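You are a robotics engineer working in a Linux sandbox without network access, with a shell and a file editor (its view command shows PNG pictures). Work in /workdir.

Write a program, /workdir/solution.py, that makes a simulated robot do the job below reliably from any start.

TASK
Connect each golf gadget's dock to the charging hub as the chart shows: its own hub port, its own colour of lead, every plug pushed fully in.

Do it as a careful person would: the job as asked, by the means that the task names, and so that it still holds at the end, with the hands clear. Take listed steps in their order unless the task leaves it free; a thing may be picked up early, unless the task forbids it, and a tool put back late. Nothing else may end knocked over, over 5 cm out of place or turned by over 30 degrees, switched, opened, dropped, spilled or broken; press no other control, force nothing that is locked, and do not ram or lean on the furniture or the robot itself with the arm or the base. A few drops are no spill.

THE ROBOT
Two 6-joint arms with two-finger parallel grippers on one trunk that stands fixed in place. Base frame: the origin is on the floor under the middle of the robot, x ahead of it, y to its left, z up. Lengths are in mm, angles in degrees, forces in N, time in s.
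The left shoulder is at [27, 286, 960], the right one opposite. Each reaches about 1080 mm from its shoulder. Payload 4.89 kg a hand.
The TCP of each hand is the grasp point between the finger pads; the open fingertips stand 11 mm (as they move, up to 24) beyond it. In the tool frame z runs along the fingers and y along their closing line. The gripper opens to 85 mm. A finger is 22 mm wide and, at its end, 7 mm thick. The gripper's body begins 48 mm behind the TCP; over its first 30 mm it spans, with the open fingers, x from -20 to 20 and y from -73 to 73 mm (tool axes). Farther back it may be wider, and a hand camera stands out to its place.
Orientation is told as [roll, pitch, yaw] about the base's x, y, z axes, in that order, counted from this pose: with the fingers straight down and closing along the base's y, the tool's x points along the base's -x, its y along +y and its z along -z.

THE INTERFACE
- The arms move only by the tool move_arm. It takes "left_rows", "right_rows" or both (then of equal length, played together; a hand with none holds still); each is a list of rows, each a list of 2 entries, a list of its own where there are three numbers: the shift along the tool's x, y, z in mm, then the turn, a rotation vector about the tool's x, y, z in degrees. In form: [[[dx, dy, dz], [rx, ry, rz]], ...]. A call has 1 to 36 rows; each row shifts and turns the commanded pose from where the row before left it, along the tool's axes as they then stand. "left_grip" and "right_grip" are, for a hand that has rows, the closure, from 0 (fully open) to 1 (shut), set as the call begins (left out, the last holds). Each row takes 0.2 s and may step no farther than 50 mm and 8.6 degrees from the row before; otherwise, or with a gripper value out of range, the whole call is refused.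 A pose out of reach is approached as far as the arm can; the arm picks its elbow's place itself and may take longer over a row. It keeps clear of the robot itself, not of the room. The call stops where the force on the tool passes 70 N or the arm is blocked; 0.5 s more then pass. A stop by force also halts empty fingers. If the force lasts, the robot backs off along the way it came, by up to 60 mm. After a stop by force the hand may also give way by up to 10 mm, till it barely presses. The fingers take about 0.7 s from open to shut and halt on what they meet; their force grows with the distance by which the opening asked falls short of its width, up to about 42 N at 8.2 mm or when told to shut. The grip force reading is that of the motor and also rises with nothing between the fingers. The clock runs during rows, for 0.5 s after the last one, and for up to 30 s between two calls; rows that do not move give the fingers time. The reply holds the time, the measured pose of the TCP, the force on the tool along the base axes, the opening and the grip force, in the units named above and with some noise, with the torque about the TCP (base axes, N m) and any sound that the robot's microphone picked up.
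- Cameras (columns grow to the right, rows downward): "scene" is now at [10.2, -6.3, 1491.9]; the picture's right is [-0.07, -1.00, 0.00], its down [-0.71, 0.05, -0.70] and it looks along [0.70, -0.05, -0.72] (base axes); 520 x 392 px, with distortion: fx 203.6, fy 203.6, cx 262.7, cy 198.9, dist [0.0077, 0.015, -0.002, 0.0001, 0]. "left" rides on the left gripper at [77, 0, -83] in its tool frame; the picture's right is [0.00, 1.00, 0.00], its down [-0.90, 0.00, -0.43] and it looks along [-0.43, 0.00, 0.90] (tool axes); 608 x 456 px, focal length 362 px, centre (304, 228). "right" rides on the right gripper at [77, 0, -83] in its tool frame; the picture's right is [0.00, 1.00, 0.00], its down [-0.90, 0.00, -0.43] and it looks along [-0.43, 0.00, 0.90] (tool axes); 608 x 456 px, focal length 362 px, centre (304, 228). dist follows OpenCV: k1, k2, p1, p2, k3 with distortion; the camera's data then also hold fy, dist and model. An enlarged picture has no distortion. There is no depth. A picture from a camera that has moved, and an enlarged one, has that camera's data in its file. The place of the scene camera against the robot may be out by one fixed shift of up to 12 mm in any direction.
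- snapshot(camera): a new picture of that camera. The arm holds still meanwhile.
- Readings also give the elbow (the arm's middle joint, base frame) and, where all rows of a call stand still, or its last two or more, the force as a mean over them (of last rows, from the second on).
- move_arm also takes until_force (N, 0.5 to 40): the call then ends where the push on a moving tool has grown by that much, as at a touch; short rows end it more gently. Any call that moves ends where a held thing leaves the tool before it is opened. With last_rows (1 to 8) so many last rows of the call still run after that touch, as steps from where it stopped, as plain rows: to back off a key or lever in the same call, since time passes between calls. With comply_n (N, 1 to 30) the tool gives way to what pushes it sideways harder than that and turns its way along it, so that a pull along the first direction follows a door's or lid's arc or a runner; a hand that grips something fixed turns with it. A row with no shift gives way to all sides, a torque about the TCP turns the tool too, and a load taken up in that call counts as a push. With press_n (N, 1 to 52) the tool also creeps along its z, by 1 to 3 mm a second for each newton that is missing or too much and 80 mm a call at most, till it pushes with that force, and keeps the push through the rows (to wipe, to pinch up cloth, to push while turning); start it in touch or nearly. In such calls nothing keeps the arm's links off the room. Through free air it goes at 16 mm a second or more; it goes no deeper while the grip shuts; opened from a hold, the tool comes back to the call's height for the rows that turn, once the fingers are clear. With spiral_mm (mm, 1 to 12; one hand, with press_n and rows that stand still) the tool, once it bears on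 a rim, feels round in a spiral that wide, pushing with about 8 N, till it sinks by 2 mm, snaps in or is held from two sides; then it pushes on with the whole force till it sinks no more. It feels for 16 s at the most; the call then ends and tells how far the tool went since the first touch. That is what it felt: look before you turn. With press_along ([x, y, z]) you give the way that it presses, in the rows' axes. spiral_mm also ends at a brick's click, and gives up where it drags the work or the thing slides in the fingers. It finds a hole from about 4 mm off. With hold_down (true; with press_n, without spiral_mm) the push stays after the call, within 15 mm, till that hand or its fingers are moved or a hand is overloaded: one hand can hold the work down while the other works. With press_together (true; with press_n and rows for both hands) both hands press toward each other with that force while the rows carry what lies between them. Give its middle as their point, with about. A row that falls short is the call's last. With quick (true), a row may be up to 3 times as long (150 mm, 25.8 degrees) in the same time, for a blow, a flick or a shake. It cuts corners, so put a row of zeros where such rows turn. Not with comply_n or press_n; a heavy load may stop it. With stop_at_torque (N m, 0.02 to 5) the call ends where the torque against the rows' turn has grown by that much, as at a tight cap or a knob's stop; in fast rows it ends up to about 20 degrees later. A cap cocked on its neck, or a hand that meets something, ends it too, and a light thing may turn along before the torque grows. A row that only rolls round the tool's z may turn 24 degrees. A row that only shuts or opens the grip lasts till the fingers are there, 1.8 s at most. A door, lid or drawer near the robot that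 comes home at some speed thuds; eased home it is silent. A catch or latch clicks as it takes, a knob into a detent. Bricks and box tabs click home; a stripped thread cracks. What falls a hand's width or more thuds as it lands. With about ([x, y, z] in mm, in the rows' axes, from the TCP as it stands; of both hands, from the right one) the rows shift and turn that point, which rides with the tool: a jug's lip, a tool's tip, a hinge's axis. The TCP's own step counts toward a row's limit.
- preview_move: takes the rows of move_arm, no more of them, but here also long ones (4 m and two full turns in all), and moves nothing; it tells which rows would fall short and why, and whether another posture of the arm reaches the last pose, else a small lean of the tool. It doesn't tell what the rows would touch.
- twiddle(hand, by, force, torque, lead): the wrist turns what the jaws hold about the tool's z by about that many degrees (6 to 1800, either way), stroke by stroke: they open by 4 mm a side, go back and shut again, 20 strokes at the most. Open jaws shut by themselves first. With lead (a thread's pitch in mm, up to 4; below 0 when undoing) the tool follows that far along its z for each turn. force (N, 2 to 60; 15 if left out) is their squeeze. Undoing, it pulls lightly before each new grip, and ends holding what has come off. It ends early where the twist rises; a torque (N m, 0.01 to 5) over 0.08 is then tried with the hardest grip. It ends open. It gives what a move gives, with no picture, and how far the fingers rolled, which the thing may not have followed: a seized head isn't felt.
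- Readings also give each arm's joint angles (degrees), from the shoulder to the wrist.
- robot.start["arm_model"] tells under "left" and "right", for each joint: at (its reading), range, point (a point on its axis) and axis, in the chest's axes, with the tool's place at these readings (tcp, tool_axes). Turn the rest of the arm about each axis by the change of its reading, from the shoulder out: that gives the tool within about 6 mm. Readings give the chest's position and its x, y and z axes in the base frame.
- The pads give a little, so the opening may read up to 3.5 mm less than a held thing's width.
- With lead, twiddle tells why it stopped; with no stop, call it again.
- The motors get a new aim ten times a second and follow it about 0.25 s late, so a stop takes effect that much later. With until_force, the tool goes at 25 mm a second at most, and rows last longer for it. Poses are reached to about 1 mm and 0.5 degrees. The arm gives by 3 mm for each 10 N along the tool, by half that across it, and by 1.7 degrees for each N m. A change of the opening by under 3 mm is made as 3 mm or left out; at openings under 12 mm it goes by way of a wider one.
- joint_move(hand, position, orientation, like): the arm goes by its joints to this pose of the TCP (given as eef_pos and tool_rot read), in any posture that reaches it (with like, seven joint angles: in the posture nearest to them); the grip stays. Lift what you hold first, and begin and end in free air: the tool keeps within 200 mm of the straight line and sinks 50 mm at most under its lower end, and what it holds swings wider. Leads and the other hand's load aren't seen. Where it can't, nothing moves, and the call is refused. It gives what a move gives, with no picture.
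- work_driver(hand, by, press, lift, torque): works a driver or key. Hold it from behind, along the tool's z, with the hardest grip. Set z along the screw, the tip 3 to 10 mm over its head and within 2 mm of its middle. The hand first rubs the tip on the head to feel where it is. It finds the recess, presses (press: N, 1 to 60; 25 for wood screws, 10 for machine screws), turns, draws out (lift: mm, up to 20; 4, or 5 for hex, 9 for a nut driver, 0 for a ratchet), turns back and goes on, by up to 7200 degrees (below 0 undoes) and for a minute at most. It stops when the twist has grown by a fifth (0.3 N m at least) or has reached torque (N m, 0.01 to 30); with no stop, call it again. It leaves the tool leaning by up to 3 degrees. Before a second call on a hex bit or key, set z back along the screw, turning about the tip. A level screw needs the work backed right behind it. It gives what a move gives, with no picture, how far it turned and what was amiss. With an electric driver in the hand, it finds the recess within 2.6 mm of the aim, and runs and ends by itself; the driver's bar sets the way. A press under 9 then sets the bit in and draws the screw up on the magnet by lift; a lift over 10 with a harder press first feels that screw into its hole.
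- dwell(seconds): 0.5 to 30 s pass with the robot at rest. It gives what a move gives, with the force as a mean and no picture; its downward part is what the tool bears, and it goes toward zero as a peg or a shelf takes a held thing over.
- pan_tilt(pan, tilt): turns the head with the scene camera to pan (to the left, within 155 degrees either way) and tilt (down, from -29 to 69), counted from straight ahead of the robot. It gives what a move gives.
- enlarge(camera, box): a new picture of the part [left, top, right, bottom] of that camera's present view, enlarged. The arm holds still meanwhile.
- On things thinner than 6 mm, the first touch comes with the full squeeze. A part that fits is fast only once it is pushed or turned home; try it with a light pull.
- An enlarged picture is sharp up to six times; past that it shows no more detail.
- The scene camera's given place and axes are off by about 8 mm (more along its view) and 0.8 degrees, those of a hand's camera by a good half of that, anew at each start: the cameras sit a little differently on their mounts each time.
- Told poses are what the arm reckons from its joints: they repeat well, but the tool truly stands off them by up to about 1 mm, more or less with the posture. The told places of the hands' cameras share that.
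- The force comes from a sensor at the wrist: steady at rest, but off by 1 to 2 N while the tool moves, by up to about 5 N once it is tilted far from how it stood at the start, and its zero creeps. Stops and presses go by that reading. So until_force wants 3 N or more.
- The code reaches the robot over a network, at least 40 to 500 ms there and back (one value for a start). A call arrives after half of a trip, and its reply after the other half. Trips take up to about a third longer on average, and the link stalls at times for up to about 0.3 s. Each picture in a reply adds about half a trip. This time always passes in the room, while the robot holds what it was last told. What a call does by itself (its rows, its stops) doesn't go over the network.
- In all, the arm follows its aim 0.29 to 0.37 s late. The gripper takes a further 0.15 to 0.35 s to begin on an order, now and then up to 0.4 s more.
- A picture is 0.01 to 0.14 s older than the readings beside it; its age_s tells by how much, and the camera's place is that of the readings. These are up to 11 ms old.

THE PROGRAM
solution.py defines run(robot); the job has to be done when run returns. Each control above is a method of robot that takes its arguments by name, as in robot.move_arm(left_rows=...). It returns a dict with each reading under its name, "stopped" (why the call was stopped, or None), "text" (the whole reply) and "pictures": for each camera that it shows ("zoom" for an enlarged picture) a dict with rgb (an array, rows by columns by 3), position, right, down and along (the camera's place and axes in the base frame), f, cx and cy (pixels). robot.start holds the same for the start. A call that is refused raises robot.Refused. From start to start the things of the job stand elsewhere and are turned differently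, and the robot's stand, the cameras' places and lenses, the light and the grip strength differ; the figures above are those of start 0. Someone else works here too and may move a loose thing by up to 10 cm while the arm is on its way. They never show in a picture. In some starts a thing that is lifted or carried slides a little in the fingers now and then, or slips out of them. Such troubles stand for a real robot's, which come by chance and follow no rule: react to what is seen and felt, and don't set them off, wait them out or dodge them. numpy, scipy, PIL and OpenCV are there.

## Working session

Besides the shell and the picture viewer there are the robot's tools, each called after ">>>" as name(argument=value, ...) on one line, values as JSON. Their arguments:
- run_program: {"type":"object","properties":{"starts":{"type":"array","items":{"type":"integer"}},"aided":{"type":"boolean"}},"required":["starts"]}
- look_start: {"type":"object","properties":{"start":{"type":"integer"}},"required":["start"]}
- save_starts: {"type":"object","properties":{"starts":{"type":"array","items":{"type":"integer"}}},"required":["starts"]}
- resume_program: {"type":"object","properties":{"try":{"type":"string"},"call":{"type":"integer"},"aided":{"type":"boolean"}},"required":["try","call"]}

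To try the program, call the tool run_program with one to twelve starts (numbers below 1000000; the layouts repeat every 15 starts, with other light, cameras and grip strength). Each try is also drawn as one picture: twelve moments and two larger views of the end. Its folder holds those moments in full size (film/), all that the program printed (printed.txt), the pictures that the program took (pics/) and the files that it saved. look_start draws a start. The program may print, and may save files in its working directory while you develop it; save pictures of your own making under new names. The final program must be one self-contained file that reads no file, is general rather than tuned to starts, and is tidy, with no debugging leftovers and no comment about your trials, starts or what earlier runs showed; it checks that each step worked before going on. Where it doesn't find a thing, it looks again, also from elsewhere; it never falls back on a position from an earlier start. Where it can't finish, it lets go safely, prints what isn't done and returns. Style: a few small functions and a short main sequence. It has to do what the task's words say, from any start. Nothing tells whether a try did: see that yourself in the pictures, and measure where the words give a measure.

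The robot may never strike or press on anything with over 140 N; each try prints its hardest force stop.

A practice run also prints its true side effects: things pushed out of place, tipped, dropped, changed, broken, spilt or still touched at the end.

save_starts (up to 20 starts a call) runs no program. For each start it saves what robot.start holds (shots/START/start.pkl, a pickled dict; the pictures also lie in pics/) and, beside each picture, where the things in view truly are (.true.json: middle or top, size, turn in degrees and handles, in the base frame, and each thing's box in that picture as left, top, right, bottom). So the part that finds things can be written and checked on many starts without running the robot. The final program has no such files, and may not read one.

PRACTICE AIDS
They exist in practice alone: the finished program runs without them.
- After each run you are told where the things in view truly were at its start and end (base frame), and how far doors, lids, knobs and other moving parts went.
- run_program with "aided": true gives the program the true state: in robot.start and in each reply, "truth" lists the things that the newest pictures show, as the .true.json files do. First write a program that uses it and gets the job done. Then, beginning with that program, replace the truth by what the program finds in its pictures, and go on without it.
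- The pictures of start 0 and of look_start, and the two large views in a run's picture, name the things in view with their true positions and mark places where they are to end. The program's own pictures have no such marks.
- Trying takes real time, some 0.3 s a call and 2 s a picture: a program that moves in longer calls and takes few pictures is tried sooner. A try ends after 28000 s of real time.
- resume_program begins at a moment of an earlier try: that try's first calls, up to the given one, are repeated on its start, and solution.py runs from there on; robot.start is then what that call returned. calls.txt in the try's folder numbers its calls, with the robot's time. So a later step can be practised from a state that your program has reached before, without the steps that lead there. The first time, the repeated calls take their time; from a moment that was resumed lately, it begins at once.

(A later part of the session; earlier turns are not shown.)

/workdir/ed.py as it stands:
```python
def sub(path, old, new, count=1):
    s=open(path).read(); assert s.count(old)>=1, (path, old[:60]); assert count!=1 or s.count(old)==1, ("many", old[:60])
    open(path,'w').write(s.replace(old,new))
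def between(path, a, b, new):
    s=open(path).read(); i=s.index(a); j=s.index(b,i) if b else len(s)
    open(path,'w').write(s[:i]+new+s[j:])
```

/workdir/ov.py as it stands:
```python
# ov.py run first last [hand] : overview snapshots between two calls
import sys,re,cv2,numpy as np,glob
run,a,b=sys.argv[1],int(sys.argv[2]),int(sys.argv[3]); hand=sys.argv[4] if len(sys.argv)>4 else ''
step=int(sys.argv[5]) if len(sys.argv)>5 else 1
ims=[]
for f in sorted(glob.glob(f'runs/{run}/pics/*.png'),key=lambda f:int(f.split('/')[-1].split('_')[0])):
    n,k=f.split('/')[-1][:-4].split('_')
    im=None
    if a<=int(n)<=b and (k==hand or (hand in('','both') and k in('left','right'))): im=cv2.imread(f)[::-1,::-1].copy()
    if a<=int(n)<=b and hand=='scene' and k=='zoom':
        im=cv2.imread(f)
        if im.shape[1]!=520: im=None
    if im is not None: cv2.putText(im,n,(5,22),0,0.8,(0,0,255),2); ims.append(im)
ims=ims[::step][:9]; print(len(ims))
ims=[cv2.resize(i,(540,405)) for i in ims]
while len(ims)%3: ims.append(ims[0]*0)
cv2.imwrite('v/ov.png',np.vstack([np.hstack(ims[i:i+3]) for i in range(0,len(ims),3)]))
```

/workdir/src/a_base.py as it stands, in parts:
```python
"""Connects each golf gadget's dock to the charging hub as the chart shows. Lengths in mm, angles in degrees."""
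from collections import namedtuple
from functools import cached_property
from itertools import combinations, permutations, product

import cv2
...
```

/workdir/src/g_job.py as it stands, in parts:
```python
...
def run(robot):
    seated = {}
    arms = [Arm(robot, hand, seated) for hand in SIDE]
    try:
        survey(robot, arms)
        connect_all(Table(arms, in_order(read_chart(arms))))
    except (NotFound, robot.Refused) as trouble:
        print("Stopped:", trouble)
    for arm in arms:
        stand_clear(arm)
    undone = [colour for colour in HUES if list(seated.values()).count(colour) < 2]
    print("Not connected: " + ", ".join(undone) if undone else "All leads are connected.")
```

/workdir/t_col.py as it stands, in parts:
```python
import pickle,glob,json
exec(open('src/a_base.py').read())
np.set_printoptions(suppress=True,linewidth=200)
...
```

```bash
cd /workdir; python3 summ.py runs/025_start*; cat summ.py; grep -h "seated\|checked" runs/025_start162/debug.txt | tail -22
```

```text
025_start102 paway: T R | r2: T p S20 | r5: T p p S32 | y3: T p p S32 | gaway: T h0.6 touch RAKE touch RAKE touch RAKE | gaway: T R | y9: N N N N | y9: N N N N | y9: N N N N | y9: p p S32 | y9: T p p S32 | b4: T p S20 | b7: T p S20 | p1: T p p S32 | p8: T i-3 p p S32 | g0: T h0.7 p p S32 | g6: T h0.6 p S20 g-0.4/0.4 CHK | real 1837.9

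025_start151 r2: T p S20 | r5: T p p S32 | y3: T p p S32 | y9: T p p S32 | b4: T p p S32 | b7: T p p S32 | p1: T h0.7 p S20 | p8: T p S20 | g0: T h0.7 p p S32 | g6: T p S20 g-0.2/0.6 CHK | real 1277.1

025_start155 gaway: T h0.7 R | paway: Tb i-5 R | baway: T R | r2: T p S20 | r5: T p p S32 | paway: T R | y3: T p S20 | y9: T p S20 | b4: T p S20 | b7: T p S20 | p1: T p p S32 | p8: T h0.7 p p S32 | g0: T p S20 | g6: T h0.7 p S20 g-0.1/0.7 g-0.1/0.7 CHK | real 1846.3

025_start156 paway: T R | r2: T i-3 p p S32 | r5: T p S20 | paway: T R | gaway: T h0.7 R | y3: T p S20 | y9: T p S20 | b4: T i-3 p p S32 | b7: T p S20 | gaway: T h0.7 R | p1: T p S20 | p8: T p S20 | g0: T p p S32 | g6: T p S20 g-0.2/0.5 g-0.1/0.7 CHK | real 1803.4

025_start159 r2: T p p S32 | r5: T p S20 | y3: T p S20 | y9: T p p S32 | b4: T p S20 | b7: T p S20 | p1: T h0.7 p p S32 | gaway: T R | p8: T h0.6 p p S32 | g0: T p p S32 | g6: T h0.6 i+3 i-4 p p S32 g+0.4/0.5 CHK | real 1427.8

025_start161 r2: Tb R | r2: T p S20 | r5: T p p S32 | gaway: T R | y3: T p S20 | y9: T p S20 | b4: Tb R | b4: T p S20 | b7: T i+3 p S20 | p1: Tb h0.7 R | p1: T p p S32 | p8: T i+4 p S20 g+1.5/0.5 | g0: T p S20 | g6: Tb R | g6: T h0.7 p S20 g+0.9/0.5 g+2.4/0.5 CHK | real 1753.1

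025_start162 paway: T R | r2: T p p S32 | r5: T p p S32 | gaway: T R | y3: T p p S32 g-0.2/0.7 | y9: T p p S32 | b4: T p S20 | b7: T p S20 | p1: T h0.7 p p S32 | p8: T h0.7 i-4 p p S32 | g0: T h0.7 p S20 | g6: T p S20 CHK | real 1561.0

025_start164 paway: Tb h0.6 R | r2: T p S20 | r5: T p S20 | gaway: T R | y3: T p S20 | y9: T p p S32 | b4: T p p S32 | b7: T p p S32 | p1: T p p p p p S32 | p8: T p S20 | g0: T p p S32 | g6: T p S20 g+1.0/0.5 CHK | real 1528.1

025_start170 gaway: T h0.6 i+2 R | paway: Tb R | baway: T R | r2: T p p S32 | r5: T p p S32 | paway: T R | y3: T p S20 g-0.4/0.7 | y9: T p S20 | b4: T p S20 | b7: T p p S32 | p1: T p p S32 | p8: T p S20 | g0: T h0.7 p p S32 | g6: T p S20 CHK | real 1722.2

025_start171 paway: T R | r2: T p p S32 g-0.8/0.7 | r5: T p S20 | paway: T R | gaway: T R | y3: T h0.7 p p S32 | y9: T p p S32 | b4: T p S20 | b7: T p S20 | gaway: T R | p1: T p S20 | p8: T p p S32 | g0: T p S20 | g6: T h0.7 p S20 g+0.7/0.5 g-0.1/0.8 CHK | real 1878.2

025_start177 paway: T R | r2: T p p S32 | r5: T p S20 | gaway: T h0.7 R | y3: T p S20 | y9: T p p S32 | b4: T p S20 | b7: T p p S32 | gaway: T R | p1: T p p S32 | p8: T p p S32 | g0: T p S20 | g6: T h0.6 p p S32 CHK | real 1697.9

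025_start179 paway: Tb R | r2: T p S20 | r5: T p p S32 | paway: T R | gaway: T R | y3: T p S20 | y9: T p S20 | b4: T p p S32 | b7: T p S20 | p1: T p S20 | p8: T p S20 | g0: T p S20 | g6: T h0.7 p p S32 CHK | real 1583.7

import sys,re,glob
for d in sys.argv[1:]:
    out=[];cur=None
    for l in open(d+'/debug.txt'):
        l=l.rstrip()
        if l.startswith('=='):
            w=l.split(); cur=[w[1][0]+w[2]+':']; out.append(cur)
        elif cur is None:
            if l.startswith(' rest'): out.append(['(clear)'])
        elif l.startswith(' choices []'): cur.append('N')
        elif l.startswith(' take'): cur.append('T' if l.endswith(' 0') else 'Tb')
        elif l.startswith('   hover'):
            if float(l.split()[-1])<0.75: cur.append('h'+l.split()[-1])
        elif l.startswith('   inspect'):
            v=eval(l[l.index('['):l.index(']')+1]); (cur.append(f'i{v[0]:+.0f}' if float(l.split()[-1])>=0.5 else 'i?'+l.split()[-1]) if abs(v[0])>2.4 or float(l.split()[-1])<0.5 else None)
        elif l.startswith(' rest'): cur.append('R')
        elif l.startswith('   push'): cur.append('p')
        elif l.startswith('   snapped'): cur.append('S'+l.split()[1])
        elif l.startswith('   seated'):
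            v=eval(l[l.index('['):l.index(']')+1]); cur.append(f'g{v[0]:+.1f}/'+l.split()[-1]) if not(0<=v[0]<3.5 and float(l.split()[-1])>=0.6) else None
        elif l.startswith(' checked'): cur.append('CHK'+l.split('unseen')[1].strip().replace('set()',''))
        elif l.startswith(' FAILED'): cur.append('FAIL')
        elif l.startswith('Traceback'): cur.append('CRASH')
        elif l.startswith('real'): out.append(['real',l.split()[1]])
        elif 'press_n=6 ' in l and 'grip=0.36' in l: cur.append('RAKE')
        elif l.startswith('  #') and 'STOP' in l:
            if 'force=12' in l: cur.append('snag' if 'force on' in l else 'lost')
            elif 'force=8' in l or 'force=10' in l: cur.append('touch')
            elif 'force=20' in l: cur.append('upstop')
            elif 'force=' not in l and 'press' not in l: cur.append('HARD')
    print(d[5:],' | '.join(' '.join(c) for c in out)); print()
   seated [0.3, 0.1, -0.0] 0.7
   seated [0.6, 0.4, 0.0] 0.7
   seated [-0.2, 0.1, 0.0] 0.7
   seated [1.7, -0.4, 0.0] 0.7
   seated [1.8, -0.2, -0.0] 0.7
   seated [1.5, 0.0, -0.0] 0.7
   seated [2.3, 0.3, 0.0] 0.7
   seated [0.5, -0.6, -0.0] 0.7
   seated [2.1, -0.1, 0.0] 0.6
   seated [0.9, 0.2, -0.0] 0.7
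   seated [0.7, 0.9, -0.0] 0.7
   seated [1.3, 0.7, -0.0] 0.7
   seated [1.0, -0.2, -0.0] 0.6
   seated [0.3, -0.1, -0.0] 0.7
   seated [0.5, 0.2, -0.0] 0.7
   seated [0.1, 0.2, -0.0] 0.7
   seated [0.9, 0.4, -0.0] 0.7
   seated [1.0, 0.0, -0.0] 0.7
   seated [0.5, -0.1, -0.0] 0.7
   seated [1.3, 0.1, -0.0] 0.7
 checked [0, 1, 2, 3, 4, 5, 6, 7, 8, 9] unseen set()
```

View /workdir/runs/025_start170/film.png

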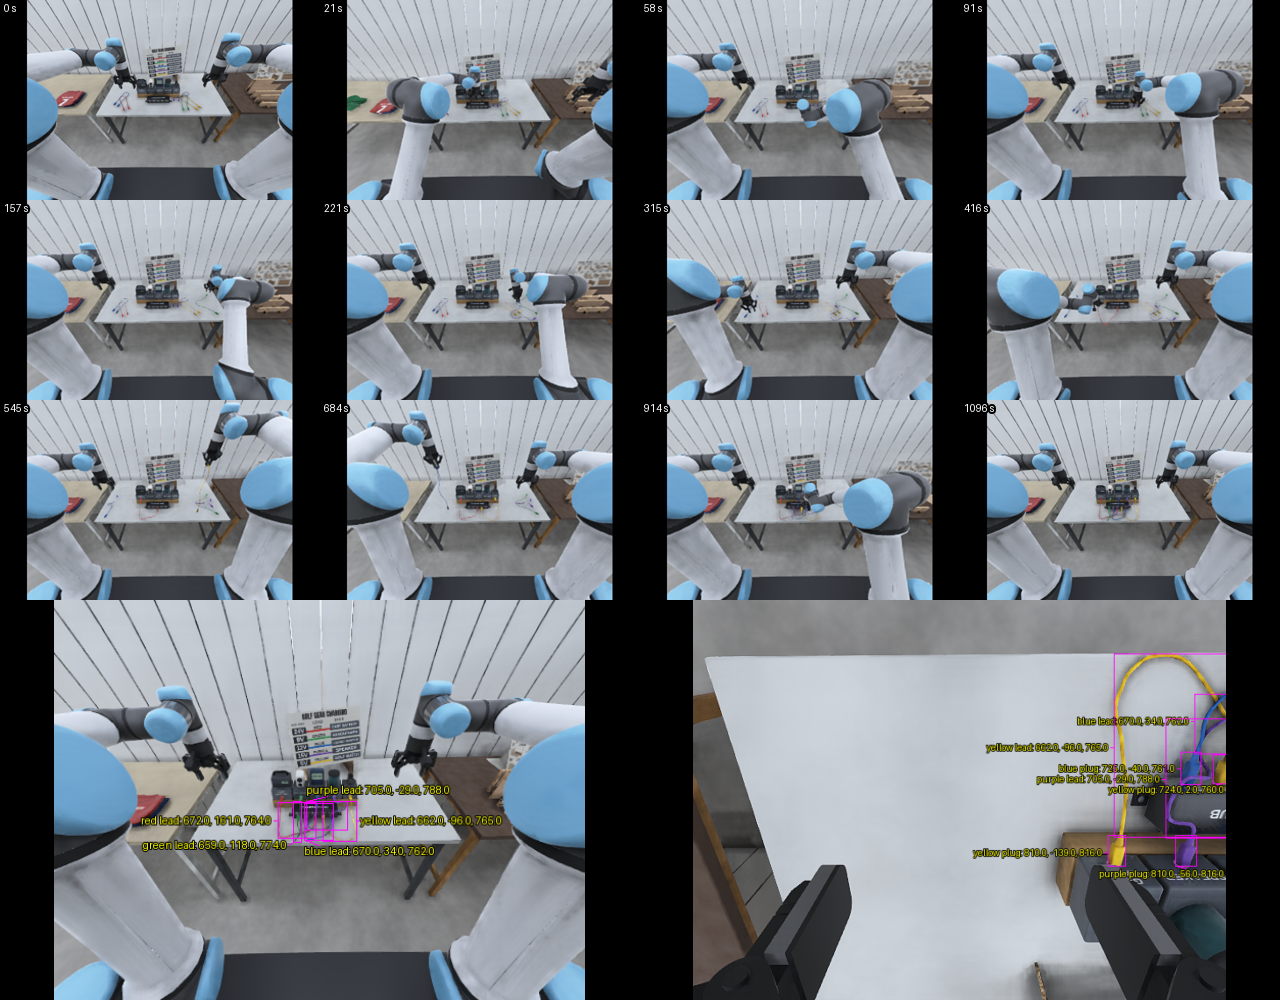

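```bash
cd /workdir && ls runs/025_start102/pics | grep "right.png" | tr '\n' ' '; python3 ov.py 025_start102 140 300 right 1; grep -n "==\|choices\|far\|rest\|cross\|front" runs/025_start102/debug.txt | sed -n 8,45p | cut -c1-220
```

```text
000_right.png 026_right.png 028_right.png 031_right.png 033_right.png 036_right.png 038_right.png 058_right.png 081_right.png 113_right.png 144_right.png 176_right.png 214_right.png 235_right.png 240_right.png 246_right.png 253_right.png 256_right.png 261_right.png 267_right.png 274_right.png 277_right.png 282_right.png 288_right.png 295_right.png 298_right.png 329_right.png 357_right.png 387_right.png 414_right.png 445_right.png 472_right.png 501_right.png 9
93: far [-111.8, 323.4, 6.0] 94.3
101:  #82 t=242 l 17 l_force=6 [715.3, 43.9, 780.4] [-0.1, -1.6, 0.0] F [0.6, -0.6, -0.3] w 12.8 STOP ["row 12 (left hand): the force on the tool changed by as much as was asked; the commanded pose now lies on the row's 
115:== red 5
116: choices [(6, [-131.0, 175.0, 6.0], 44, 1.5, 5), (82, [-131.0, 175.0, 6.0], 44, 1.5, None)]
136:  #108 t=293 l 17 l_force=6 [791.9, 212.8, 838.5] [0.0, -23.8, 0.0] F [-1.1, -1.2, 0.7] w 12.8 STOP ["row 11 (left hand): the force on the tool changed by as much as was asked; the commanded pose now lies on the row'
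152:== yellow 3
153: choices [(31, [-33.0, -356.0, 5.0], 192, 5.0, 3), (111, [-33.0, -356.0, 5.0], 192, 5.0, None), (0, [-26.0, -403.0, 5.0], 189, 1.5, 3), (80, [-26.0, -403.0, 5.0], 189, 1.5, None)]
166: far [-112.2, -292.8, 7.3] -95.2
175:  #136 t=381 r 16 l_force=6 [711.8, 2.1, 780.8] [-0.4, -9.9, 0.0] F [0.7, -0.2, 0.1] w 12.8 STOP ["row 6 (right hand): the force on the tool changed by as much as was asked; the commanded pose now lies on the row's l
191: in front green 580
192:== green away
193: choices [(22, [-100.0, -307.0, 5.0], 254, 1.5, 0), (102, [-100.0, -307.0, 5.0], 254, 1.5, None), (26, [-115.0, -300.0, 5.0], 274, 1.5, 0), (106, [-115.0, -300.0, 5.0], 274, 1.5, None)]
202:  #154 t=417 r 7 l_force=8 [639.5, -256.5, 778.2] [-0.2, -11.8, -105.8] F [0.8, 0.0, 0.9] w 27.3 STOP ["row 6 (right hand): the force on the tool changed by as much as was asked; the commanded pose now lies on the ro
210:  #162 t=430 r 7 l_force=8 [639.9, -256.4, 778.4] [-0.3, -12.0, -105.8] F [-0.5, 0.8, 0.7] w 26.8 STOP ["row 6 (right hand): the force on the tool changed by as much as was asked; the commanded pose now lies on the r
219:  #171 t=444 r 7 l_force=8 [639.7, -256.8, 775.7] [0.3, -11.8, -106.0] F [0.1, -0.1, -0.3] w 26.8 STOP ["row 6 (right hand): the force on the tool changed by as much as was asked; the commanded pose now lies on the r
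231: in front green 608
232:== green away
233: choices [(2, [-141.0, -294.0, 5.0], 261, 1.5, 0), (82, [-141.0, -294.0, 5.0], 261, 1.5, None), (62, [-100.0, -307.0, 5.0], 255, 5.0, 0), (142, [-100.0, -307.0, 5.0], 255, 5.0, None)]
247: rest [203.8, -357.6, 27.9] -13.1
248: far [-92.2, -436.8, 7.3] -161.8
258:== yellow 9
259: choices []
266: choices []
273: choices []
280: choices []
283:== yellow 9
284: choices []
291: choices []
298: choices []
305: choices []
308:== yellow 9
309: choices []
316: choices []
323: choices []
330: choices []
333:== yellow 9
347: far [-47.1, -372.6, 7.3] -83.1
355:  #279 t=710 r 16 l_force=6 [715.5, 2.1, 781.4] [0.0, -8.3, -0.2] F [-0.4, -0.2, 0.6] w 12.8 STOP ["row 9 (right hand): the force on the tool changed by as much as was asked; the commanded pose now lies on the row's 
```

View /workdir/v/ov.png

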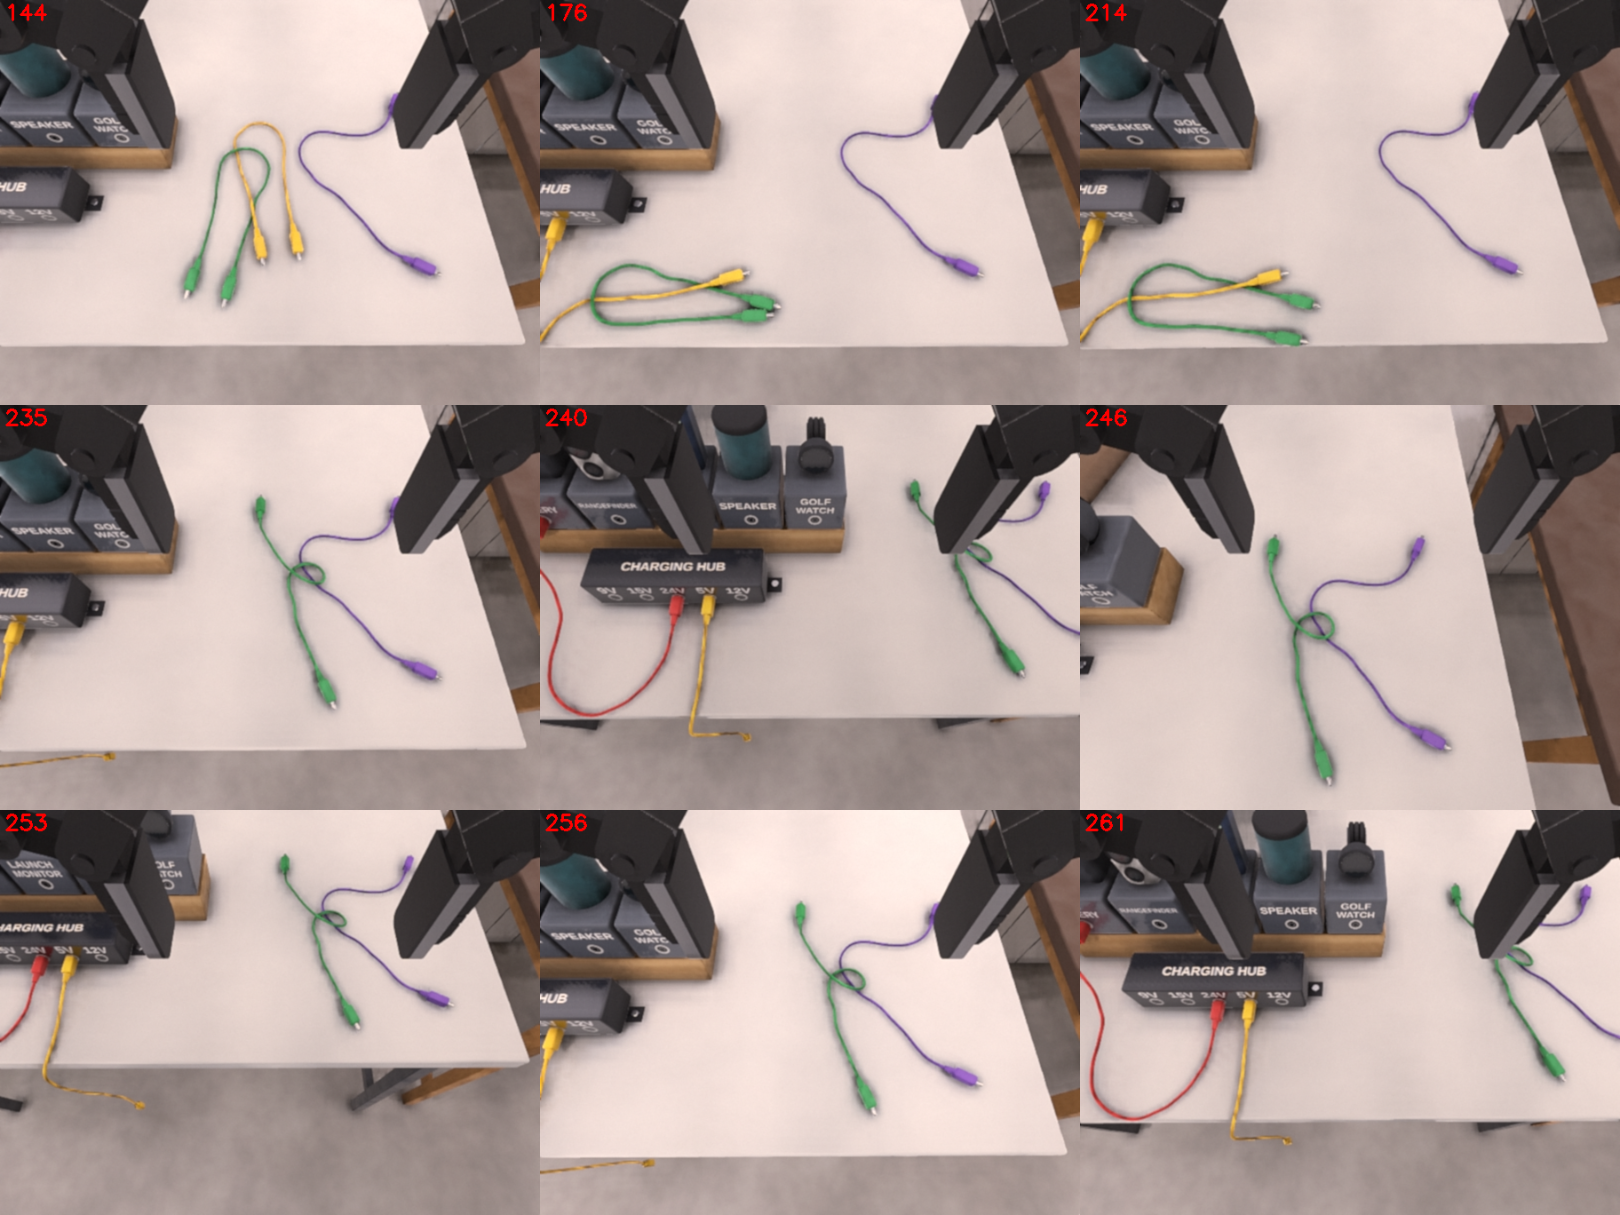

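```bash
cd /workdir && python3 - <<'EOF'
from ed import *
sub('src/a_base.py','''"""Connects each golf gadget's dock to the charging hub as the chart shows. Lengths in mm, angles in degrees."""''',
'''"""Connects each golf gadget's dock to the charging hub as the chart shows.

The hands' cameras measure the sockets and read the chart. Each lead is then freed of those that lie on it, taken by
its plugs, pushed home at the hub and at its dock, and looked over. Lengths are in mm, angles in degrees.
"""''')
sub('src/g_job.py','except (NotFound, robot.Refused) as trouble:','except Exception as trouble:')
EOF
python3 strip.py && cp -r src bak/src_026 && cp solution.py bak/final_026.py && grep -n "open(\|pickle\|truth\|dbg\|#" solution.py | cut -c1-170 && tail -45 solution.py && python3 -c "import solution"
```

```text
unused: ['_', '__init__']
undefined: []
1150 lines; longest 133
21:# The hand: its camera and the point between the fingertips that takes a plug's axis, in tool axes.
25:CRUISE = 260.0      # a height over the table that clears the gadgets
26:GAPE = 27.0         # the opening with which the fingers go round a plug
27:PINCH = 16.5        # how far behind a plug's front they take it
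28:GIVE = 0.27         # how far the arm gives for each newton of a push
29:PITCH_BIAS = 1.3    # how much lower a plug's nose looks from above than it is
33:# The rig in its own frame: the origin is on the table under the hub's middle port, x points into the sockets.
43:# A lead: its colours as hue ranges, its length, and its plug's barrel, square body and boot.
53:# ---------------------------------------------------------------- geometry
140:# ---------------------------------------------------------------- the hub and the docks
229:# ---------------------------------------------------------------- the arms
359:# ---------------------------------------------------------------- reading the chart
447:# ---------------------------------------------------------------- seeing plugs
621:# ---------------------------------------------------------------- holding plugs
786:# ---------------------------------------------------------------- the job


def survey(robot, arms):
    """Finds the hub and the docks with the arms out of the way, then measures them with each hand."""
    for first in range(3):
        for arm in arms:
            arm.move(Pose(np.array([480.0, 600.0 * SIDE[arm.hand], 1080.0]), 0.0))
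        rig = find_rig(robot, first)
        if all(calibrate(arm, rig) for arm in arms):
            return
    raise NotFound("the sockets could not be measured")


def stand_clear(arm):
    """Sets down whatever the hand still holds and takes it out of the way."""
    if arm.read("opening") < GAPE - 5:
        arm.move(arm.pose.moved(-500 * UP), step=15, until_force=6)
        let_go(arm)
    if arm.rig:
        arm.park()


def connect_all(table):
    """Connects the leads and looks them over; what is then missing gets two more rounds."""
    for _ in range(3):
        for colour in table.wiring:
            connect(table, colour)
        table.check(list(table.seated))
        if len(table.seated) == len(SOCKETS):
            break
        table.failed.clear()


def run(robot):
    seated = {}
    arms = [Arm(robot, hand, seated) for hand in SIDE]
    try:
        survey(robot, arms)
        connect_all(Table(arms, in_order(read_chart(arms))))
    except Exception as trouble:
        print("Stopped:", trouble)
    for arm in arms:
        stand_clear(arm)
    undone = [colour for colour in HUES if list(seated.values()).count(colour) < 2]
    print("Not connected: " + ", ".join(undone) if undone else "All leads are connected.")
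```

>>> run_program(starts=[300,302,303,304,307,308,310,313,316,321,327,329], aided=false)

```text
start 300: the program ran to its end; ended at 930 s after 333 calls; force stops 0; side effects: none; picture: runs/026_start300/film.png
truly, at the start (base frame, mm): red lead middle [758.0, 269.0, 742.0]; red plug middle [657.0, 326.0, 746.0], turned -108.0 degrees; red plug middle [643.0, 281.0, 746.0], turned -108.0 degrees; green lead middle [854.0, -318.0, 744.0]; green plug middle [737.0, -331.0, 746.0], turned -71.0 degrees; green plug middle [739.0, -369.0, 746.0], turned -70.0 degrees; blue lead middle [862.0, 345.0, 743.0]; blue plug middle [754.0, 404.0, 746.0], turned -108.0 degrees; blue plug middle [740.0, 360.0, 746.0], turned -108.0 degrees; purple lead middle [853.0, -251.0, 743.0]; purple plug middle [735.0, -220.0, 746.0], turned -94.0 degrees; purple plug middle [731.0, -267.0, 746.0], turned -94.0 degrees; yellow lead middle [911.0, -439.0, 743.0]; yellow plug middle [789.0, -450.0, 746.0], turned -74.0 degrees; yellow plug middle [802.0, -495.0, 746.0], turned -74.0 degrees
truly, at the end (base frame, mm): red lead middle [664.0, 145.0, 763.0]; red plug middle [810.0, 213.0, 816.0], turned 90.0 degrees; green lead middle [659.0, 122.0, 776.0]; green plug middle [725.0, 128.0, 761.0], turned 90.0 degrees; green plug middle [810.0, 116.0, 815.0], turned -90.0 degrees; blue lead middle [666.0, 29.0, 763.0]; blue plug middle [725.0, -40.0, 761.0], turned 90.0 degrees; blue plug middle [810.0, 30.0, 816.0], turned 90.0 degrees; purple lead middle [668.0, -18.0, 767.0]; purple plug middle [725.0, 86.0, 761.0], turned 90.0 degrees; purple plug middle [810.0, -56.0, 816.0], turned -90.0 degrees; yellow lead middle [662.0, -96.0, 766.0]; yellow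 plug middle [810.0, -139.0, 816.0], turned 90.0 degrees; yellow plug middle [725.0, 2.0, 761.0], turned 90.0 degrees
All leads are connected.

start 302: the program ran to its end; ended at 816 s after 326 calls; force stops 0; side effects: none; picture: runs/026_start302/film.png
truly, at the start (base frame, mm): red lead middle [867.0, 326.0, 743.0]; red plug middle [748.0, 353.0, 746.0], turned -92.0 degrees; red plug middle [746.0, 306.0, 746.0], turned -92.0 degrees; green lead middle [769.0, -371.0, 743.0]; green plug middle [678.0, -288.0, 746.0], turned -121.0 degrees; green plug middle [654.0, -328.0, 746.0], turned -121.0 degrees; blue lead middle [783.0, 403.0, 743.0]; blue plug middle [663.0, 386.0, 746.0], turned -74.0 degrees; blue plug middle [676.0, 341.0, 746.0], turned -74.0 degrees; purple lead middle [828.0, -257.0, 743.0]; purple plug middle [740.0, -172.0, 746.0], turned -123.0 degrees; purple plug middle [715.0, -212.0, 746.0], turned -123.0 degrees; yellow lead middle [809.0, -516.0, 743.0]; yellow plug middle [717.0, -436.0, 746.0], turned -120.0 degrees; yellow plug middle [693.0, -476.0, 746.0], turned -120.0 degrees
truly, at the end (base frame, mm): red lead middle [687.0, 151.0, 765.0]; red plug middle [810.0, 213.0, 816.0], turned 90.0 degrees; green lead middle [660.0, 126.0, 776.0]; green plug middle [725.0, 128.0, 761.0], turned 90.0 degrees; blue lead middle [669.0, 34.0, 764.0]; blue plug middle [725.0, -40.0, 761.0], turned 90.0 degrees; purple lead middle [660.0, -11.0, 771.0]; purple plug middle [810.0, -56.0, 816.0], turned 90.0 degrees; purple plug middle [725.0, 86.0, 761.0], turned 90.0 degrees; yellow lead middle [663.0, -96.0, 763.0]; yellow plug middle [810.0, -139.0, 816.0], turned 90.0 degrees; yellow plug middle [725.0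, 2.0, 761.0], turned 90.0 degrees
All leads are connected.

start 303: the program ran to its end; ended at 1145 s after 391 calls; force stops 0; side effects: none; picture: runs/026_start303/film.png
truly, at the start (base frame, mm): red lead middle [768.0, 242.0, 743.0]; red plug middle [693.0, 308.0, 746.0], turned -120.0 degrees; red plug middle [669.0, 267.0, 746.0], turned -120.0 degrees; green lead middle [815.0, -319.0, 743.0]; green plug middle [693.0, -309.0, 746.0], turned -84.0 degrees; green plug middle [698.0, -356.0, 746.0], turned -84.0 degrees; blue lead middle [871.0, 402.0, 743.0]; blue plug middle [751.0, 376.0, 746.0], turned -89.0 degrees; purple lead middle [779.0, -191.0, 743.0]; purple plug middle [691.0, -104.0, 746.0], turned -120.0 degrees; purple plug middle [668.0, -145.0, 746.0], turned -120.0 degrees; yellow plug middle [852.0, -495.0, 746.0], turned -104.0 degrees
truly, at the end (base frame, mm): red lead middle [675.0, 139.0, 763.0]; red plug middle [810.0, 213.0, 816.0], turned 91.0 degrees; green lead middle [664.0, 87.0, 768.0]; green plug middle [725.0, 128.0, 761.0], turned 90.0 degrees; blue lead middle [664.0, 28.0, 763.0]; blue plug middle [725.0, -40.0, 761.0], turned 90.0 degrees; purple lead middle [672.0, -6.0, 776.0]; purple plug middle [810.0, -56.0, 816.0], turned -90.0 degrees; purple plug middle [725.0, 86.0, 761.0], turned -99.0 degrees; yellow lead middle [664.0, -92.0, 763.0]; yellow plug middle [810.0, -139.0, 816.0], turned 77.0 degrees; yellow plug middle [725.0, 2.0, 761.0], turned 90.0 degrees
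All leads are connected.

start 304: the program ran to its end; ended at 897 s after 376 calls; force stops 0; side effects: none; picture: runs/026_start304/film.png
truly, at the start (base frame, mm): red lead middle [814.0, 312.0, 743.0]; red plug middle [691.0, 304.0, 746.0], turned -75.0 degrees; red plug middle [703.0, 258.0, 746.0], turned -75.0 degrees; green lead middle [780.0, -337.0, 743.0]; green plug middle [660.0, -312.0, 746.0], turned -91.0 degrees; green plug middle [660.0, -359.0, 746.0], turned -91.0 degrees; blue lead middle [916.0, 454.0, 743.0]; blue plug middle [796.0, 428.0, 746.0], turned -67.0 degrees; blue plug middle [815.0, 384.0, 746.0], turned -67.0 degrees; purple lead middle [964.0, -199.0, 743.0]; purple plug middle [839.0, -206.0, 746.0], turned -66.0 degrees; purple plug middle [858.0, -249.0, 746.0], turned -66.0 degrees; yellow lead middle [890.0, -401.0, 743.0]; yellow plug middle [774.0, -440.0, 746.0], turned -60.0 degrees; yellow plug middle [798.0, -481.0, 746.0], turned -60.0 degrees
truly, at the end (base frame, mm): red lead middle [663.0, 153.0, 765.0]; red plug middle [725.0, 44.0, 761.0], turned 90.0 degrees; red plug middle [810.0, 213.0, 816.0], turned 90.0 degrees; green lead middle [667.0, 84.0, 769.0]; green plug middle [810.0, 116.0, 816.0], turned 90.0 degrees; green plug middle [725.0, 128.0, 761.0], turned 90.0 degrees; blue lead middle [677.0, 43.0, 764.0]; blue plug middle [810.0, 30.0, 816.0], turned -90.0 degrees; blue plug middle [724.0, -40.0, 762.0], turned 90.0 degrees; purple lead middle [668.0, -19.0, 770.0]; purple plug middle [725.0, 86.0, 761.0], turned 90.0 degrees; purple plug middle [810.0, -56.0, 816.0], turned -90.0 degrees; yellow lead middle [685.0, -95.0, 766.0]; yellow plug middle [725.0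, 2.0, 761.0], turned 91.0 degrees; yellow plug middle [810.0, -139.0, 816.0], turned 90.0 degrees
All leads are connected.

start 307: the program ran to its end; ended at 875 s after 346 calls; force stops 0; side effects: none; picture: runs/026_start307/film.png
truly, at the start (base frame, mm): red lead middle [807.0, 311.0, 743.0]; red plug middle [684.0, 314.0, 746.0], turned -80.0 degrees; red plug middle [692.0, 268.0, 746.0], turned -80.0 degrees; green lead middle [784.0, -305.0, 743.0]; green plug middle [665.0, -333.0, 746.0], turned -66.0 degrees; green plug middle [684.0, -376.0, 746.0], turned -66.0 degrees; blue lead middle [780.0, 456.0, 743.0]; blue plug middle [657.0, 453.0, 746.0], turned -78.0 degrees; blue plug middle [667.0, 407.0, 746.0], turned -78.0 degrees; purple lead middle [760.0, -58.0, 766.0]; purple plug middle [665.0, -113.0, 746.0], turned -57.0 degrees; purple plug middle [690.0, -152.0, 746.0], turned -57.0 degrees; yellow lead middle [858.0, -299.0, 744.0]; yellow plug middle [739.0, -326.0, 746.0], turned -67.0 degrees; yellow plug middle [758.0, -369.0, 746.0], turned -66.0 degrees
truly, at the end (base frame, mm): red lead middle [672.0, 162.0, 764.0]; red plug middle [810.0, 213.0, 816.0], turned -90.0 degrees; green lead middle [658.0, 123.0, 776.0]; green plug middle [725.0, 128.0, 761.0], turned 90.0 degrees; blue lead middle [674.0, 40.0, 765.0]; blue plug middle [724.0, -40.0, 760.0], turned 90.0 degrees; purple lead middle [667.0, -17.0, 775.0]; purple plug middle [725.0, 86.0, 761.0], turned 90.0 degrees; purple plug middle [809.0, -56.0, 815.0], turned -90.0 degrees; yellow lead middle [673.0, -102.0, 767.0]; yellow plug middle [725.0, 2.0, 761.0], turned 91.0 degrees; yellow plug middle [810.0, -139.0, 816.0], turned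 -38.0 degrees
All leads are connected.

start 308: the program ran to its end; ended at 860 s after 349 calls; force stops 0; side effects: none; picture: runs/026_start308/film.png
truly, at the start (base frame, mm): red lead middle [824.0, 293.0, 743.0]; red plug middle [707.0, 303.0, 746.0], turned -95.0 degrees; red plug middle [703.0, 256.0, 746.0], turned -95.0 degrees; green lead middle [782.0, -317.0, 743.0]; green plug middle [659.0, -338.0, 746.0], turned -70.0 degrees; green plug middle [680.0, -381.0, 746.0], turned -71.0 degrees; blue lead middle [766.0, 382.0, 743.0]; blue plug middle [686.0, 475.0, 746.0], turned -128.0 degrees; blue plug middle [657.0, 438.0, 746.0], turned -128.0 degrees; purple lead middle [1015.0, -186.0, 743.0]; purple plug middle [896.0, -218.0, 746.0], turned -64.0 degrees; purple plug middle [917.0, -260.0, 746.0], turned -64.0 degrees; yellow lead middle [870.0, -338.0, 744.0]; yellow plug middle [747.0, -347.0, 746.0], turned -73.0 degrees; yellow plug middle [762.0, -392.0, 746.0], turned -73.0 degrees
truly, at the end (base frame, mm): red lead middle [662.0, 146.0, 766.0]; red plug middle [725.0, 44.0, 761.0], turned 90.0 degrees; red plug middle [810.0, 213.0, 816.0], turned 90.0 degrees; green lead middle [659.0, 125.0, 775.0]; green plug middle [725.0, 128.0, 761.0], turned 90.0 degrees; green plug middle [810.0, 116.0, 816.0], turned -90.0 degrees; blue lead middle [673.0, 40.0, 764.0]; blue plug middle [810.0, 30.0, 816.0], turned -90.0 degrees; blue plug middle [725.0, -40.0, 761.0], turned 90.0 degrees; purple lead middle [660.0, -11.0, 770.0]; purple plug middle [810.0, -56.0, 816.0], turned 90.0 degrees; purple plug middle [725.0, 86.0, 761.0], turned 90.0 degrees; yellow lead middle [662.0, -96.0, 765.0]; yellow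 plug middle [810.0, -139.0, 816.0], turned 90.0 degrees; yellow plug middle [725.0, 2.0, 761.0], turned 90.0 degrees
All leads are connected.

start 310: the program ran to its end; ended at 958 s after 361 calls; force stops 0; side effects: none; picture: runs/026_start310/film.png
truly, at the start (base frame, mm): red lead middle [780.0, 357.0, 743.0]; red plug middle [658.0, 382.0, 746.0], turned -87.0 degrees; red plug middle [661.0, 336.0, 746.0], turned -87.0 degrees; green lead middle [1000.0, -355.0, 743.0]; green plug middle [879.0, -333.0, 746.0], turned -89.0 degrees; green plug middle [880.0, -380.0, 746.0], turned -89.0 degrees; blue lead middle [924.0, 424.0, 743.0]; blue plug middle [805.0, 450.0, 746.0], turned -92.0 degrees; blue plug middle [803.0, 403.0, 746.0], turned -92.0 degrees; purple lead middle [825.0, -221.0, 743.0]; purple plug middle [779.0, -115.0, 746.0], turned -92.0 degrees; purple plug middle [778.0, -161.0, 746.0], turned -92.0 degrees; yellow lead middle [824.0, -392.0, 743.0]; yellow plug middle [752.0, -290.0, 746.0], turned -126.0 degrees; yellow plug middle [725.0, -328.0, 746.0], turned -126.0 degrees
truly, at the end (base frame, mm): red lead middle [665.0, 156.0, 763.0]; red plug middle [810.0, 213.0, 816.0], turned 90.0 degrees; green lead middle [666.0, 150.0, 777.0]; green plug middle [725.0, 128.0, 761.0], turned 90.0 degrees; blue lead middle [667.0, 28.0, 761.0]; blue plug middle [725.0, -40.0, 761.0], turned 90.0 degrees; purple lead middle [681.0, -25.0, 765.0]; purple plug middle [725.0, 86.0, 761.0], turned 90.0 degrees; purple plug middle [810.0, -56.0, 816.0], turned -90.0 degrees; yellow lead middle [660.0, -89.0, 766.0]; yellow plug middle [810.0, -139.0, 816.0], turned 90.0 degrees; yellow plug middle [725.0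, 2.0, 761.0], turned 91.0 degrees
All leads are connected.

start 313: the program ran to its end; ended at 1038 s after 381 calls; force stops 0; side effects: none; picture: runs/026_start313/film.png
truly, at the start (base frame, mm): red lead middle [1004.0, 215.0, 743.0]; red plug middle [885.0, 242.0, 746.0], turned -92.0 degrees; red plug middle [883.0, 195.0, 746.0], turned -92.0 degrees; green lead middle [775.0, -386.0, 743.0]; green plug middle [660.0, -344.0, 746.0], turned -99.0 degrees; green plug middle [653.0, -390.0, 746.0], turned -99.0 degrees; blue lead middle [809.0, 256.0, 743.0]; blue plug middle [698.0, 264.0, 746.0], turned -102.0 degrees; blue plug middle [688.0, 218.0, 746.0], turned -102.0 degrees; purple lead middle [963.0, -301.0, 743.0]; purple plug middle [839.0, -302.0, 746.0], turned -75.0 degrees; purple plug middle [851.0, -347.0, 746.0], turned -75.0 degrees; yellow lead middle [906.0, -606.0, 743.0]; yellow plug middle [794.0, -558.0, 746.0], turned -102.0 degrees; yellow plug middle [784.0, -604.0, 746.0], turned -102.0 degrees
truly, at the end (base frame, mm): red lead middle [663.0, 53.0, 765.0]; red plug middle [725.0, -56.0, 761.0], turned 89.0 degrees; red plug middle [810.0, 113.0, 816.0], turned 90.0 degrees; green lead middle [660.0, 27.0, 776.0]; green plug middle [725.0, 28.0, 761.0], turned 90.0 degrees; green plug middle [810.0, 16.0, 816.0], turned -90.0 degrees; blue lead middle [657.0, -93.0, 764.0]; blue plug middle [725.0, -140.0, 761.0], turned 90.0 degrees; blue plug middle [810.0, -70.0, 816.0], turned 90.0 degrees; purple lead middle [664.0, -106.0, 771.0]; purple plug middle [725.0, -14.0, 761.0], turned -90.0 degrees; purple plug middle [809.0, -156.0, 817.0], turned -163.0 degrees; yellow lead middle [661.0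, -192.0, 764.0]; yellow plug middle [810.0, -239.0, 816.0], turned 90.0 degrees; yellow plug middle [725.0, -98.0, 761.0], turned 90.0 degrees
All leads are connected.

start 316: the program ran to its end; ended at 904 s after 341 calls; force stops 0; side effects: none; picture: runs/026_start316/film.png
truly, at the start (base frame, mm): red lead middle [850.0, 181.0, 743.0]; red plug middle [743.0, 169.0, 746.0], turned -95.0 degrees; red plug middle [739.0, 122.0, 746.0], turned -95.0 degrees; green lead middle [804.0, -345.0, 743.0]; green plug middle [691.0, -392.0, 746.0], turned -56.0 degrees; green plug middle [717.0, -431.0, 746.0], turned -56.0 degrees; blue lead middle [831.0, 315.0, 743.0]; blue plug middle [714.0, 279.0, 746.0], turned -62.0 degrees; blue plug middle [736.0, 238.0, 746.0], turned -62.0 degrees; purple lead middle [817.0, -320.0, 745.0]; purple plug middle [702.0, -273.0, 746.0], turned -96.0 degrees; purple plug middle [697.0, -320.0, 746.0], turned -96.0 degrees; yellow lead middle [884.0, -521.0, 743.0]; yellow plug middle [762.0, -504.0, 746.0], turned -87.0 degrees; yellow plug middle [765.0, -551.0, 746.0], turned -87.0 degrees
truly, at the end (base frame, mm): red lead middle [727.0, 62.0, 765.0]; red plug middle [860.0, 113.0, 816.0], turned -48.0 degrees; red plug middle [775.0, -56.0, 761.0], turned 90.0 degrees; green lead middle [709.0, 25.0, 774.0]; green plug middle [774.0, 28.0, 760.0], turned 90.0 degrees; green plug middle [859.0, 16.0, 815.0], turned -90.0 degrees; blue lead middle [721.0, -63.0, 764.0]; blue plug middle [860.0, -70.0, 816.0], turned -90.0 degrees; blue plug middle [775.0, -140.0, 761.0], turned 90.0 degrees; purple lead middle [712.0, -104.0, 767.0]; purple plug middle [860.0, -156.0, 816.0], turned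 18.0 degrees; purple plug middle [775.0, -14.0, 761.0], turned 90.0 degrees; yellow lead middle [719.0, -203.0, 764.0]; yellow plug middle [775.0, -98.0, 761.0], turned 90.0 degrees; yellow plug middle [860.0, -239.0, 816.0], turned -90.0 degrees
All leads are connected.

start 321: the program ran to its end; ended at 1165 s after 406 calls; force stops 0; side effects: none; picture: runs/026_start321/film.png
truly, at the start (base frame, mm): red lead middle [853.0, 322.0, 743.0]; red plug middle [730.0, 322.0, 746.0], turned -79.0 degrees; red plug middle [739.0, 276.0, 746.0], turned -79.0 degrees; green lead middle [803.0, -228.0, 743.0]; green plug middle [680.0, -243.0, 746.0], turned -64.0 degrees; green plug middle [700.0, -285.0, 746.0], turned -64.0 degrees; blue lead middle [958.0, 456.0, 743.0]; blue plug middle [836.0, 467.0, 746.0], turned -85.0 degrees; blue plug middle [841.0, 420.0, 746.0], turned -85.0 degrees; purple lead middle [834.0, -207.0, 745.0]; purple plug middle [748.0, -115.0, 746.0], turned -106.0 degrees; purple plug middle [735.0, -160.0, 746.0], turned -106.0 degrees; yellow lead middle [796.0, -391.0, 743.0]; yellow plug middle [678.0, -423.0, 746.0], turned -64.0 degrees; yellow plug middle [699.0, -465.0, 746.0], turned -64.0 degrees
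truly, at the end (base frame, mm): red lead middle [663.0, 154.0, 765.0]; red plug middle [810.0, 213.0, 816.0], turned 90.0 degrees; green lead middle [667.0, 89.0, 771.0]; green plug middle [725.0, 128.0, 761.0], turned -90.0 degrees; blue lead middle [671.0, 38.0, 765.0]; blue plug middle [725.0, -40.0, 761.0], turned 90.0 degrees; purple lead middle [670.0, -13.0, 778.0]; purple plug middle [810.0, -56.0, 816.0], turned 66.0 degrees; purple plug middle [725.0, 86.0, 762.0], turned 176.0 degrees; yellow lead middle [662.0, -96.0, 765.0]; yellow plug middle [810.0, -139.0, 816.0], turned 90.0 degrees; yellow plug middle [725.0, 2.0, 761.0], turned 90.0 degrees
All leads are connected.

start 327: the program ran to its end; ended at 1030 s after 381 calls; force stops 0; side effects: none; picture: runs/026_start327/film.png
truly, at the start (base frame, mm): red lead middle [850.0, 308.0, 743.0]; red plug middle [750.0, 262.0, 746.0], turned -74.0 degrees; red plug middle [764.0, 217.0, 746.0], turned -74.0 degrees; green lead middle [778.0, -277.0, 743.0]; green plug middle [665.0, -228.0, 746.0], turned -103.0 degrees; green plug middle [655.0, -274.0, 746.0], turned -103.0 degrees; blue lead middle [805.0, 408.0, 743.0]; blue plug middle [684.0, 426.0, 746.0], turned -88.0 degrees; blue plug middle [686.0, 379.0, 746.0], turned -88.0 degrees; purple lead middle [757.0, -166.0, 743.0]; purple plug middle [641.0, -128.0, 746.0], turned -67.0 degrees; purple plug middle [659.0, -171.0, 746.0], turned -67.0 degrees; yellow lead middle [828.0, -315.0, 743.0]; yellow plug middle [706.0, -312.0, 747.0], turned -78.0 degrees; yellow plug middle [713.0, -358.0, 746.0], turned -81.0 degrees
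truly, at the end (base frame, mm): red lead middle [666.0, 140.0, 767.0]; red plug middle [810.0, 213.0, 816.0], turned 90.0 degrees; green lead middle [698.0, 60.0, 775.0]; green plug middle [810.0, 116.0, 816.0], turned -90.0 degrees; green plug middle [725.0, 128.0, 761.0], turned -90.0 degrees; blue lead middle [665.0, 29.0, 760.0]; blue plug middle [725.0, -40.0, 761.0], turned 90.0 degrees; blue plug middle [809.0, 30.0, 815.0], turned 90.0 degrees; purple lead middle [675.0, -27.0, 767.0]; purple plug middle [725.0, 86.0, 761.0], turned 90.0 degrees; purple plug middle [810.0, -56.0, 815.0], turned -90.0 degrees; yellow lead middle [670.0, -105.0, 764.0]; yellow plug middle [810.0, -139.0, 816.0], turned 90.0 degrees; yellow plug middle [725.0, 2.0, 761.0], turned -90.0 degrees
All leads are connected.

start 329: the program ran to its end; ended at 1339 s after 469 calls; force stops 0; side effects: none; picture: runs/026_start329/film.png
truly, at the start (base frame, mm): red lead middle [818.0, 347.0, 743.0]; red plug middle [697.0, 381.0, 746.0], turned -85.0 degrees; red plug middle [702.0, 334.0, 746.0], turned -85.0 degrees; green lead middle [760.0, -359.0, 743.0]; green plug middle [650.0, -311.0, 746.0], turned -108.0 degrees; green plug middle [635.0, -356.0, 746.0], turned -108.0 degrees; blue lead middle [891.0, 430.0, 743.0]; blue plug middle [769.0, 431.0, 746.0], turned -80.0 degrees; blue plug middle [777.0, 385.0, 746.0], turned -80.0 degrees; purple lead middle [816.0, -83.0, 764.0]; purple plug middle [764.0, -138.0, 746.0], turned -82.0 degrees; purple plug middle [770.0, -184.0, 746.0], turned -82.0 degrees; yellow lead middle [858.0, -304.0, 743.0]; yellow plug middle [736.0, -294.0, 746.0], turned -84.0 degrees; yellow plug middle [741.0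, -341.0, 746.0], turned -84.0 degrees
truly, at the end (base frame, mm): red lead middle [667.0, 163.0, 764.0]; red plug middle [810.0, 213.0, 815.0], turned 90.0 degrees; green lead middle [663.0, 91.0, 769.0]; green plug middle [725.0, 128.0, 761.0], turned -90.0 degrees; blue lead middle [666.0, 31.0, 762.0]; blue plug middle [725.0, -40.0, 761.0], turned 90.0 degrees; purple lead middle [680.0, -30.0, 767.0]; purple plug middle [810.0, -56.0, 816.0], turned 90.0 degrees; purple plug middle [725.0, 86.0, 761.0], turned 90.0 degrees; yellow lead middle [698.0, -104.0, 773.0]; yellow plug middle [724.0, 2.0, 760.0], turned 90.0 degrees; yellow plug middle [810.0, -139.0, 816.0], turned 90.0 degrees
All leads are connected.
```

```bash
cd /workdir && cmp solution.py runs/026_start329/solution.py && echo same && ls runs/026_start329 && head -c 900 runs/026_start329/calls.txt && echo && tail -n 16 runs/026_start329/calls.txt | cut -c1-200 && ls runs/026_start329/pics | grep png | tail -14 | tr '\n' ' '
```

```text
same
calls.txt
film
film.png
pics
printed.txt
solution.py
1 2.9 s move_arm
2 5.7 s move_arm
3 7.0 s pan_tilt
4 7.2 s snapshot
5 7.8 s enlarge
6 12.9 s move_arm
7 13.2 s snapshot
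8 16.9 s move_arm
9 17.1 s snapshot
10 21.4 s move_arm
11 21.7 s snapshot
12 25.6 s move_arm
13 25.8 s snapshot
14 29.6 s move_arm
15 29.9 s snapshot
16 34.5 s move_arm
17 34.8 s snapshot
18 41.8 s move_arm
19 46.4 s move_arm
20 46.7 s snapshot
21 49.5 s move_arm
22 49.7 s snapshot
23 53.7 s move_arm
24 54.0 s snapshot
25 57.7 s move_arm
26 57.9 s snapshot
27 62.0 s move_arm
28 62.3 s snapshot
29 66.3 s move_arm
30 66.5 s snapshot
31 73.3 s move_arm
32 76.8 s move_arm
33 77.1 s enlarge
34 77.5 s enlarge
35 77.8 s enlarge
36 78.2 s enlarge
37 78.6 s enlarge
38 79.0 s enlarge
39 79.4 s enlarge
40 80.0 s enlarge
41 80.4 s enlarge
42 80.8 s enlarge
43 83.7 s move_arm
44 83.9 s snapshot
45 87.7 s move_arm
46 87.9 s snapshot
47 88.3 s snapshot
48 96.6 s move_arm
49 96.9 s enl
454 1319.5 s move_arm
455 1322.7 s move_arm
456 1322.9 s enlarge
457 1327.3 s move_arm
458 1330.6 s move_arm
459 1330.9 s enlarge
460 1331.4 s enlarge
461 1331.9 s enlarge
462 1332.4 s enlarge
463 1333.0 s enlarge
464 1333.4 s enlarge
465 1333.9 s enlarge
466 1334.3 s enlarge
467 1334.8 s enlarge
468 1335.2 s enlarge
469 1338.8 s move_arm
489_zoom.png 495_zoom.png 498_zoom.png 507_zoom.png 510_zoom.png 511_zoom.png 512_zoom.png 513_zoom.png 514_zoom.png 515_zoom.png 516_zoom.png 517_zoom.png 518_zoom.png 519_zoom.png 
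```

```bash
cd /workdir && python3 - <<'EOF'
import glob,cv2,numpy as np
for part,runs in enumerate((sorted(glob.glob('runs/026_start*'))[:6],sorted(glob.glob('runs/026_start*'))[6:])):
    rows=[]
    for r in runs:
        fs=sorted(glob.glob(r+'/pics/*_zoom.png'),key=lambda f:int(f.split('/')[-1].split('_')[0]))[-10:]
        ims=[cv2.resize(cv2.imread(f)[::-1,::-1][:, 100:-100],(190,212),interpolation=cv2.INTER_AREA) for f in fs]
        row=np.ascontiguousarray(np.hstack(ims)); cv2.putText(row,r[-3:],(4,20),0,0.7,(0,0,255),2); rows.append(row)
    cv2.imwrite(f'v/end{part}.png',np.vstack(rows))
EOF
```

```text
(no output)
```

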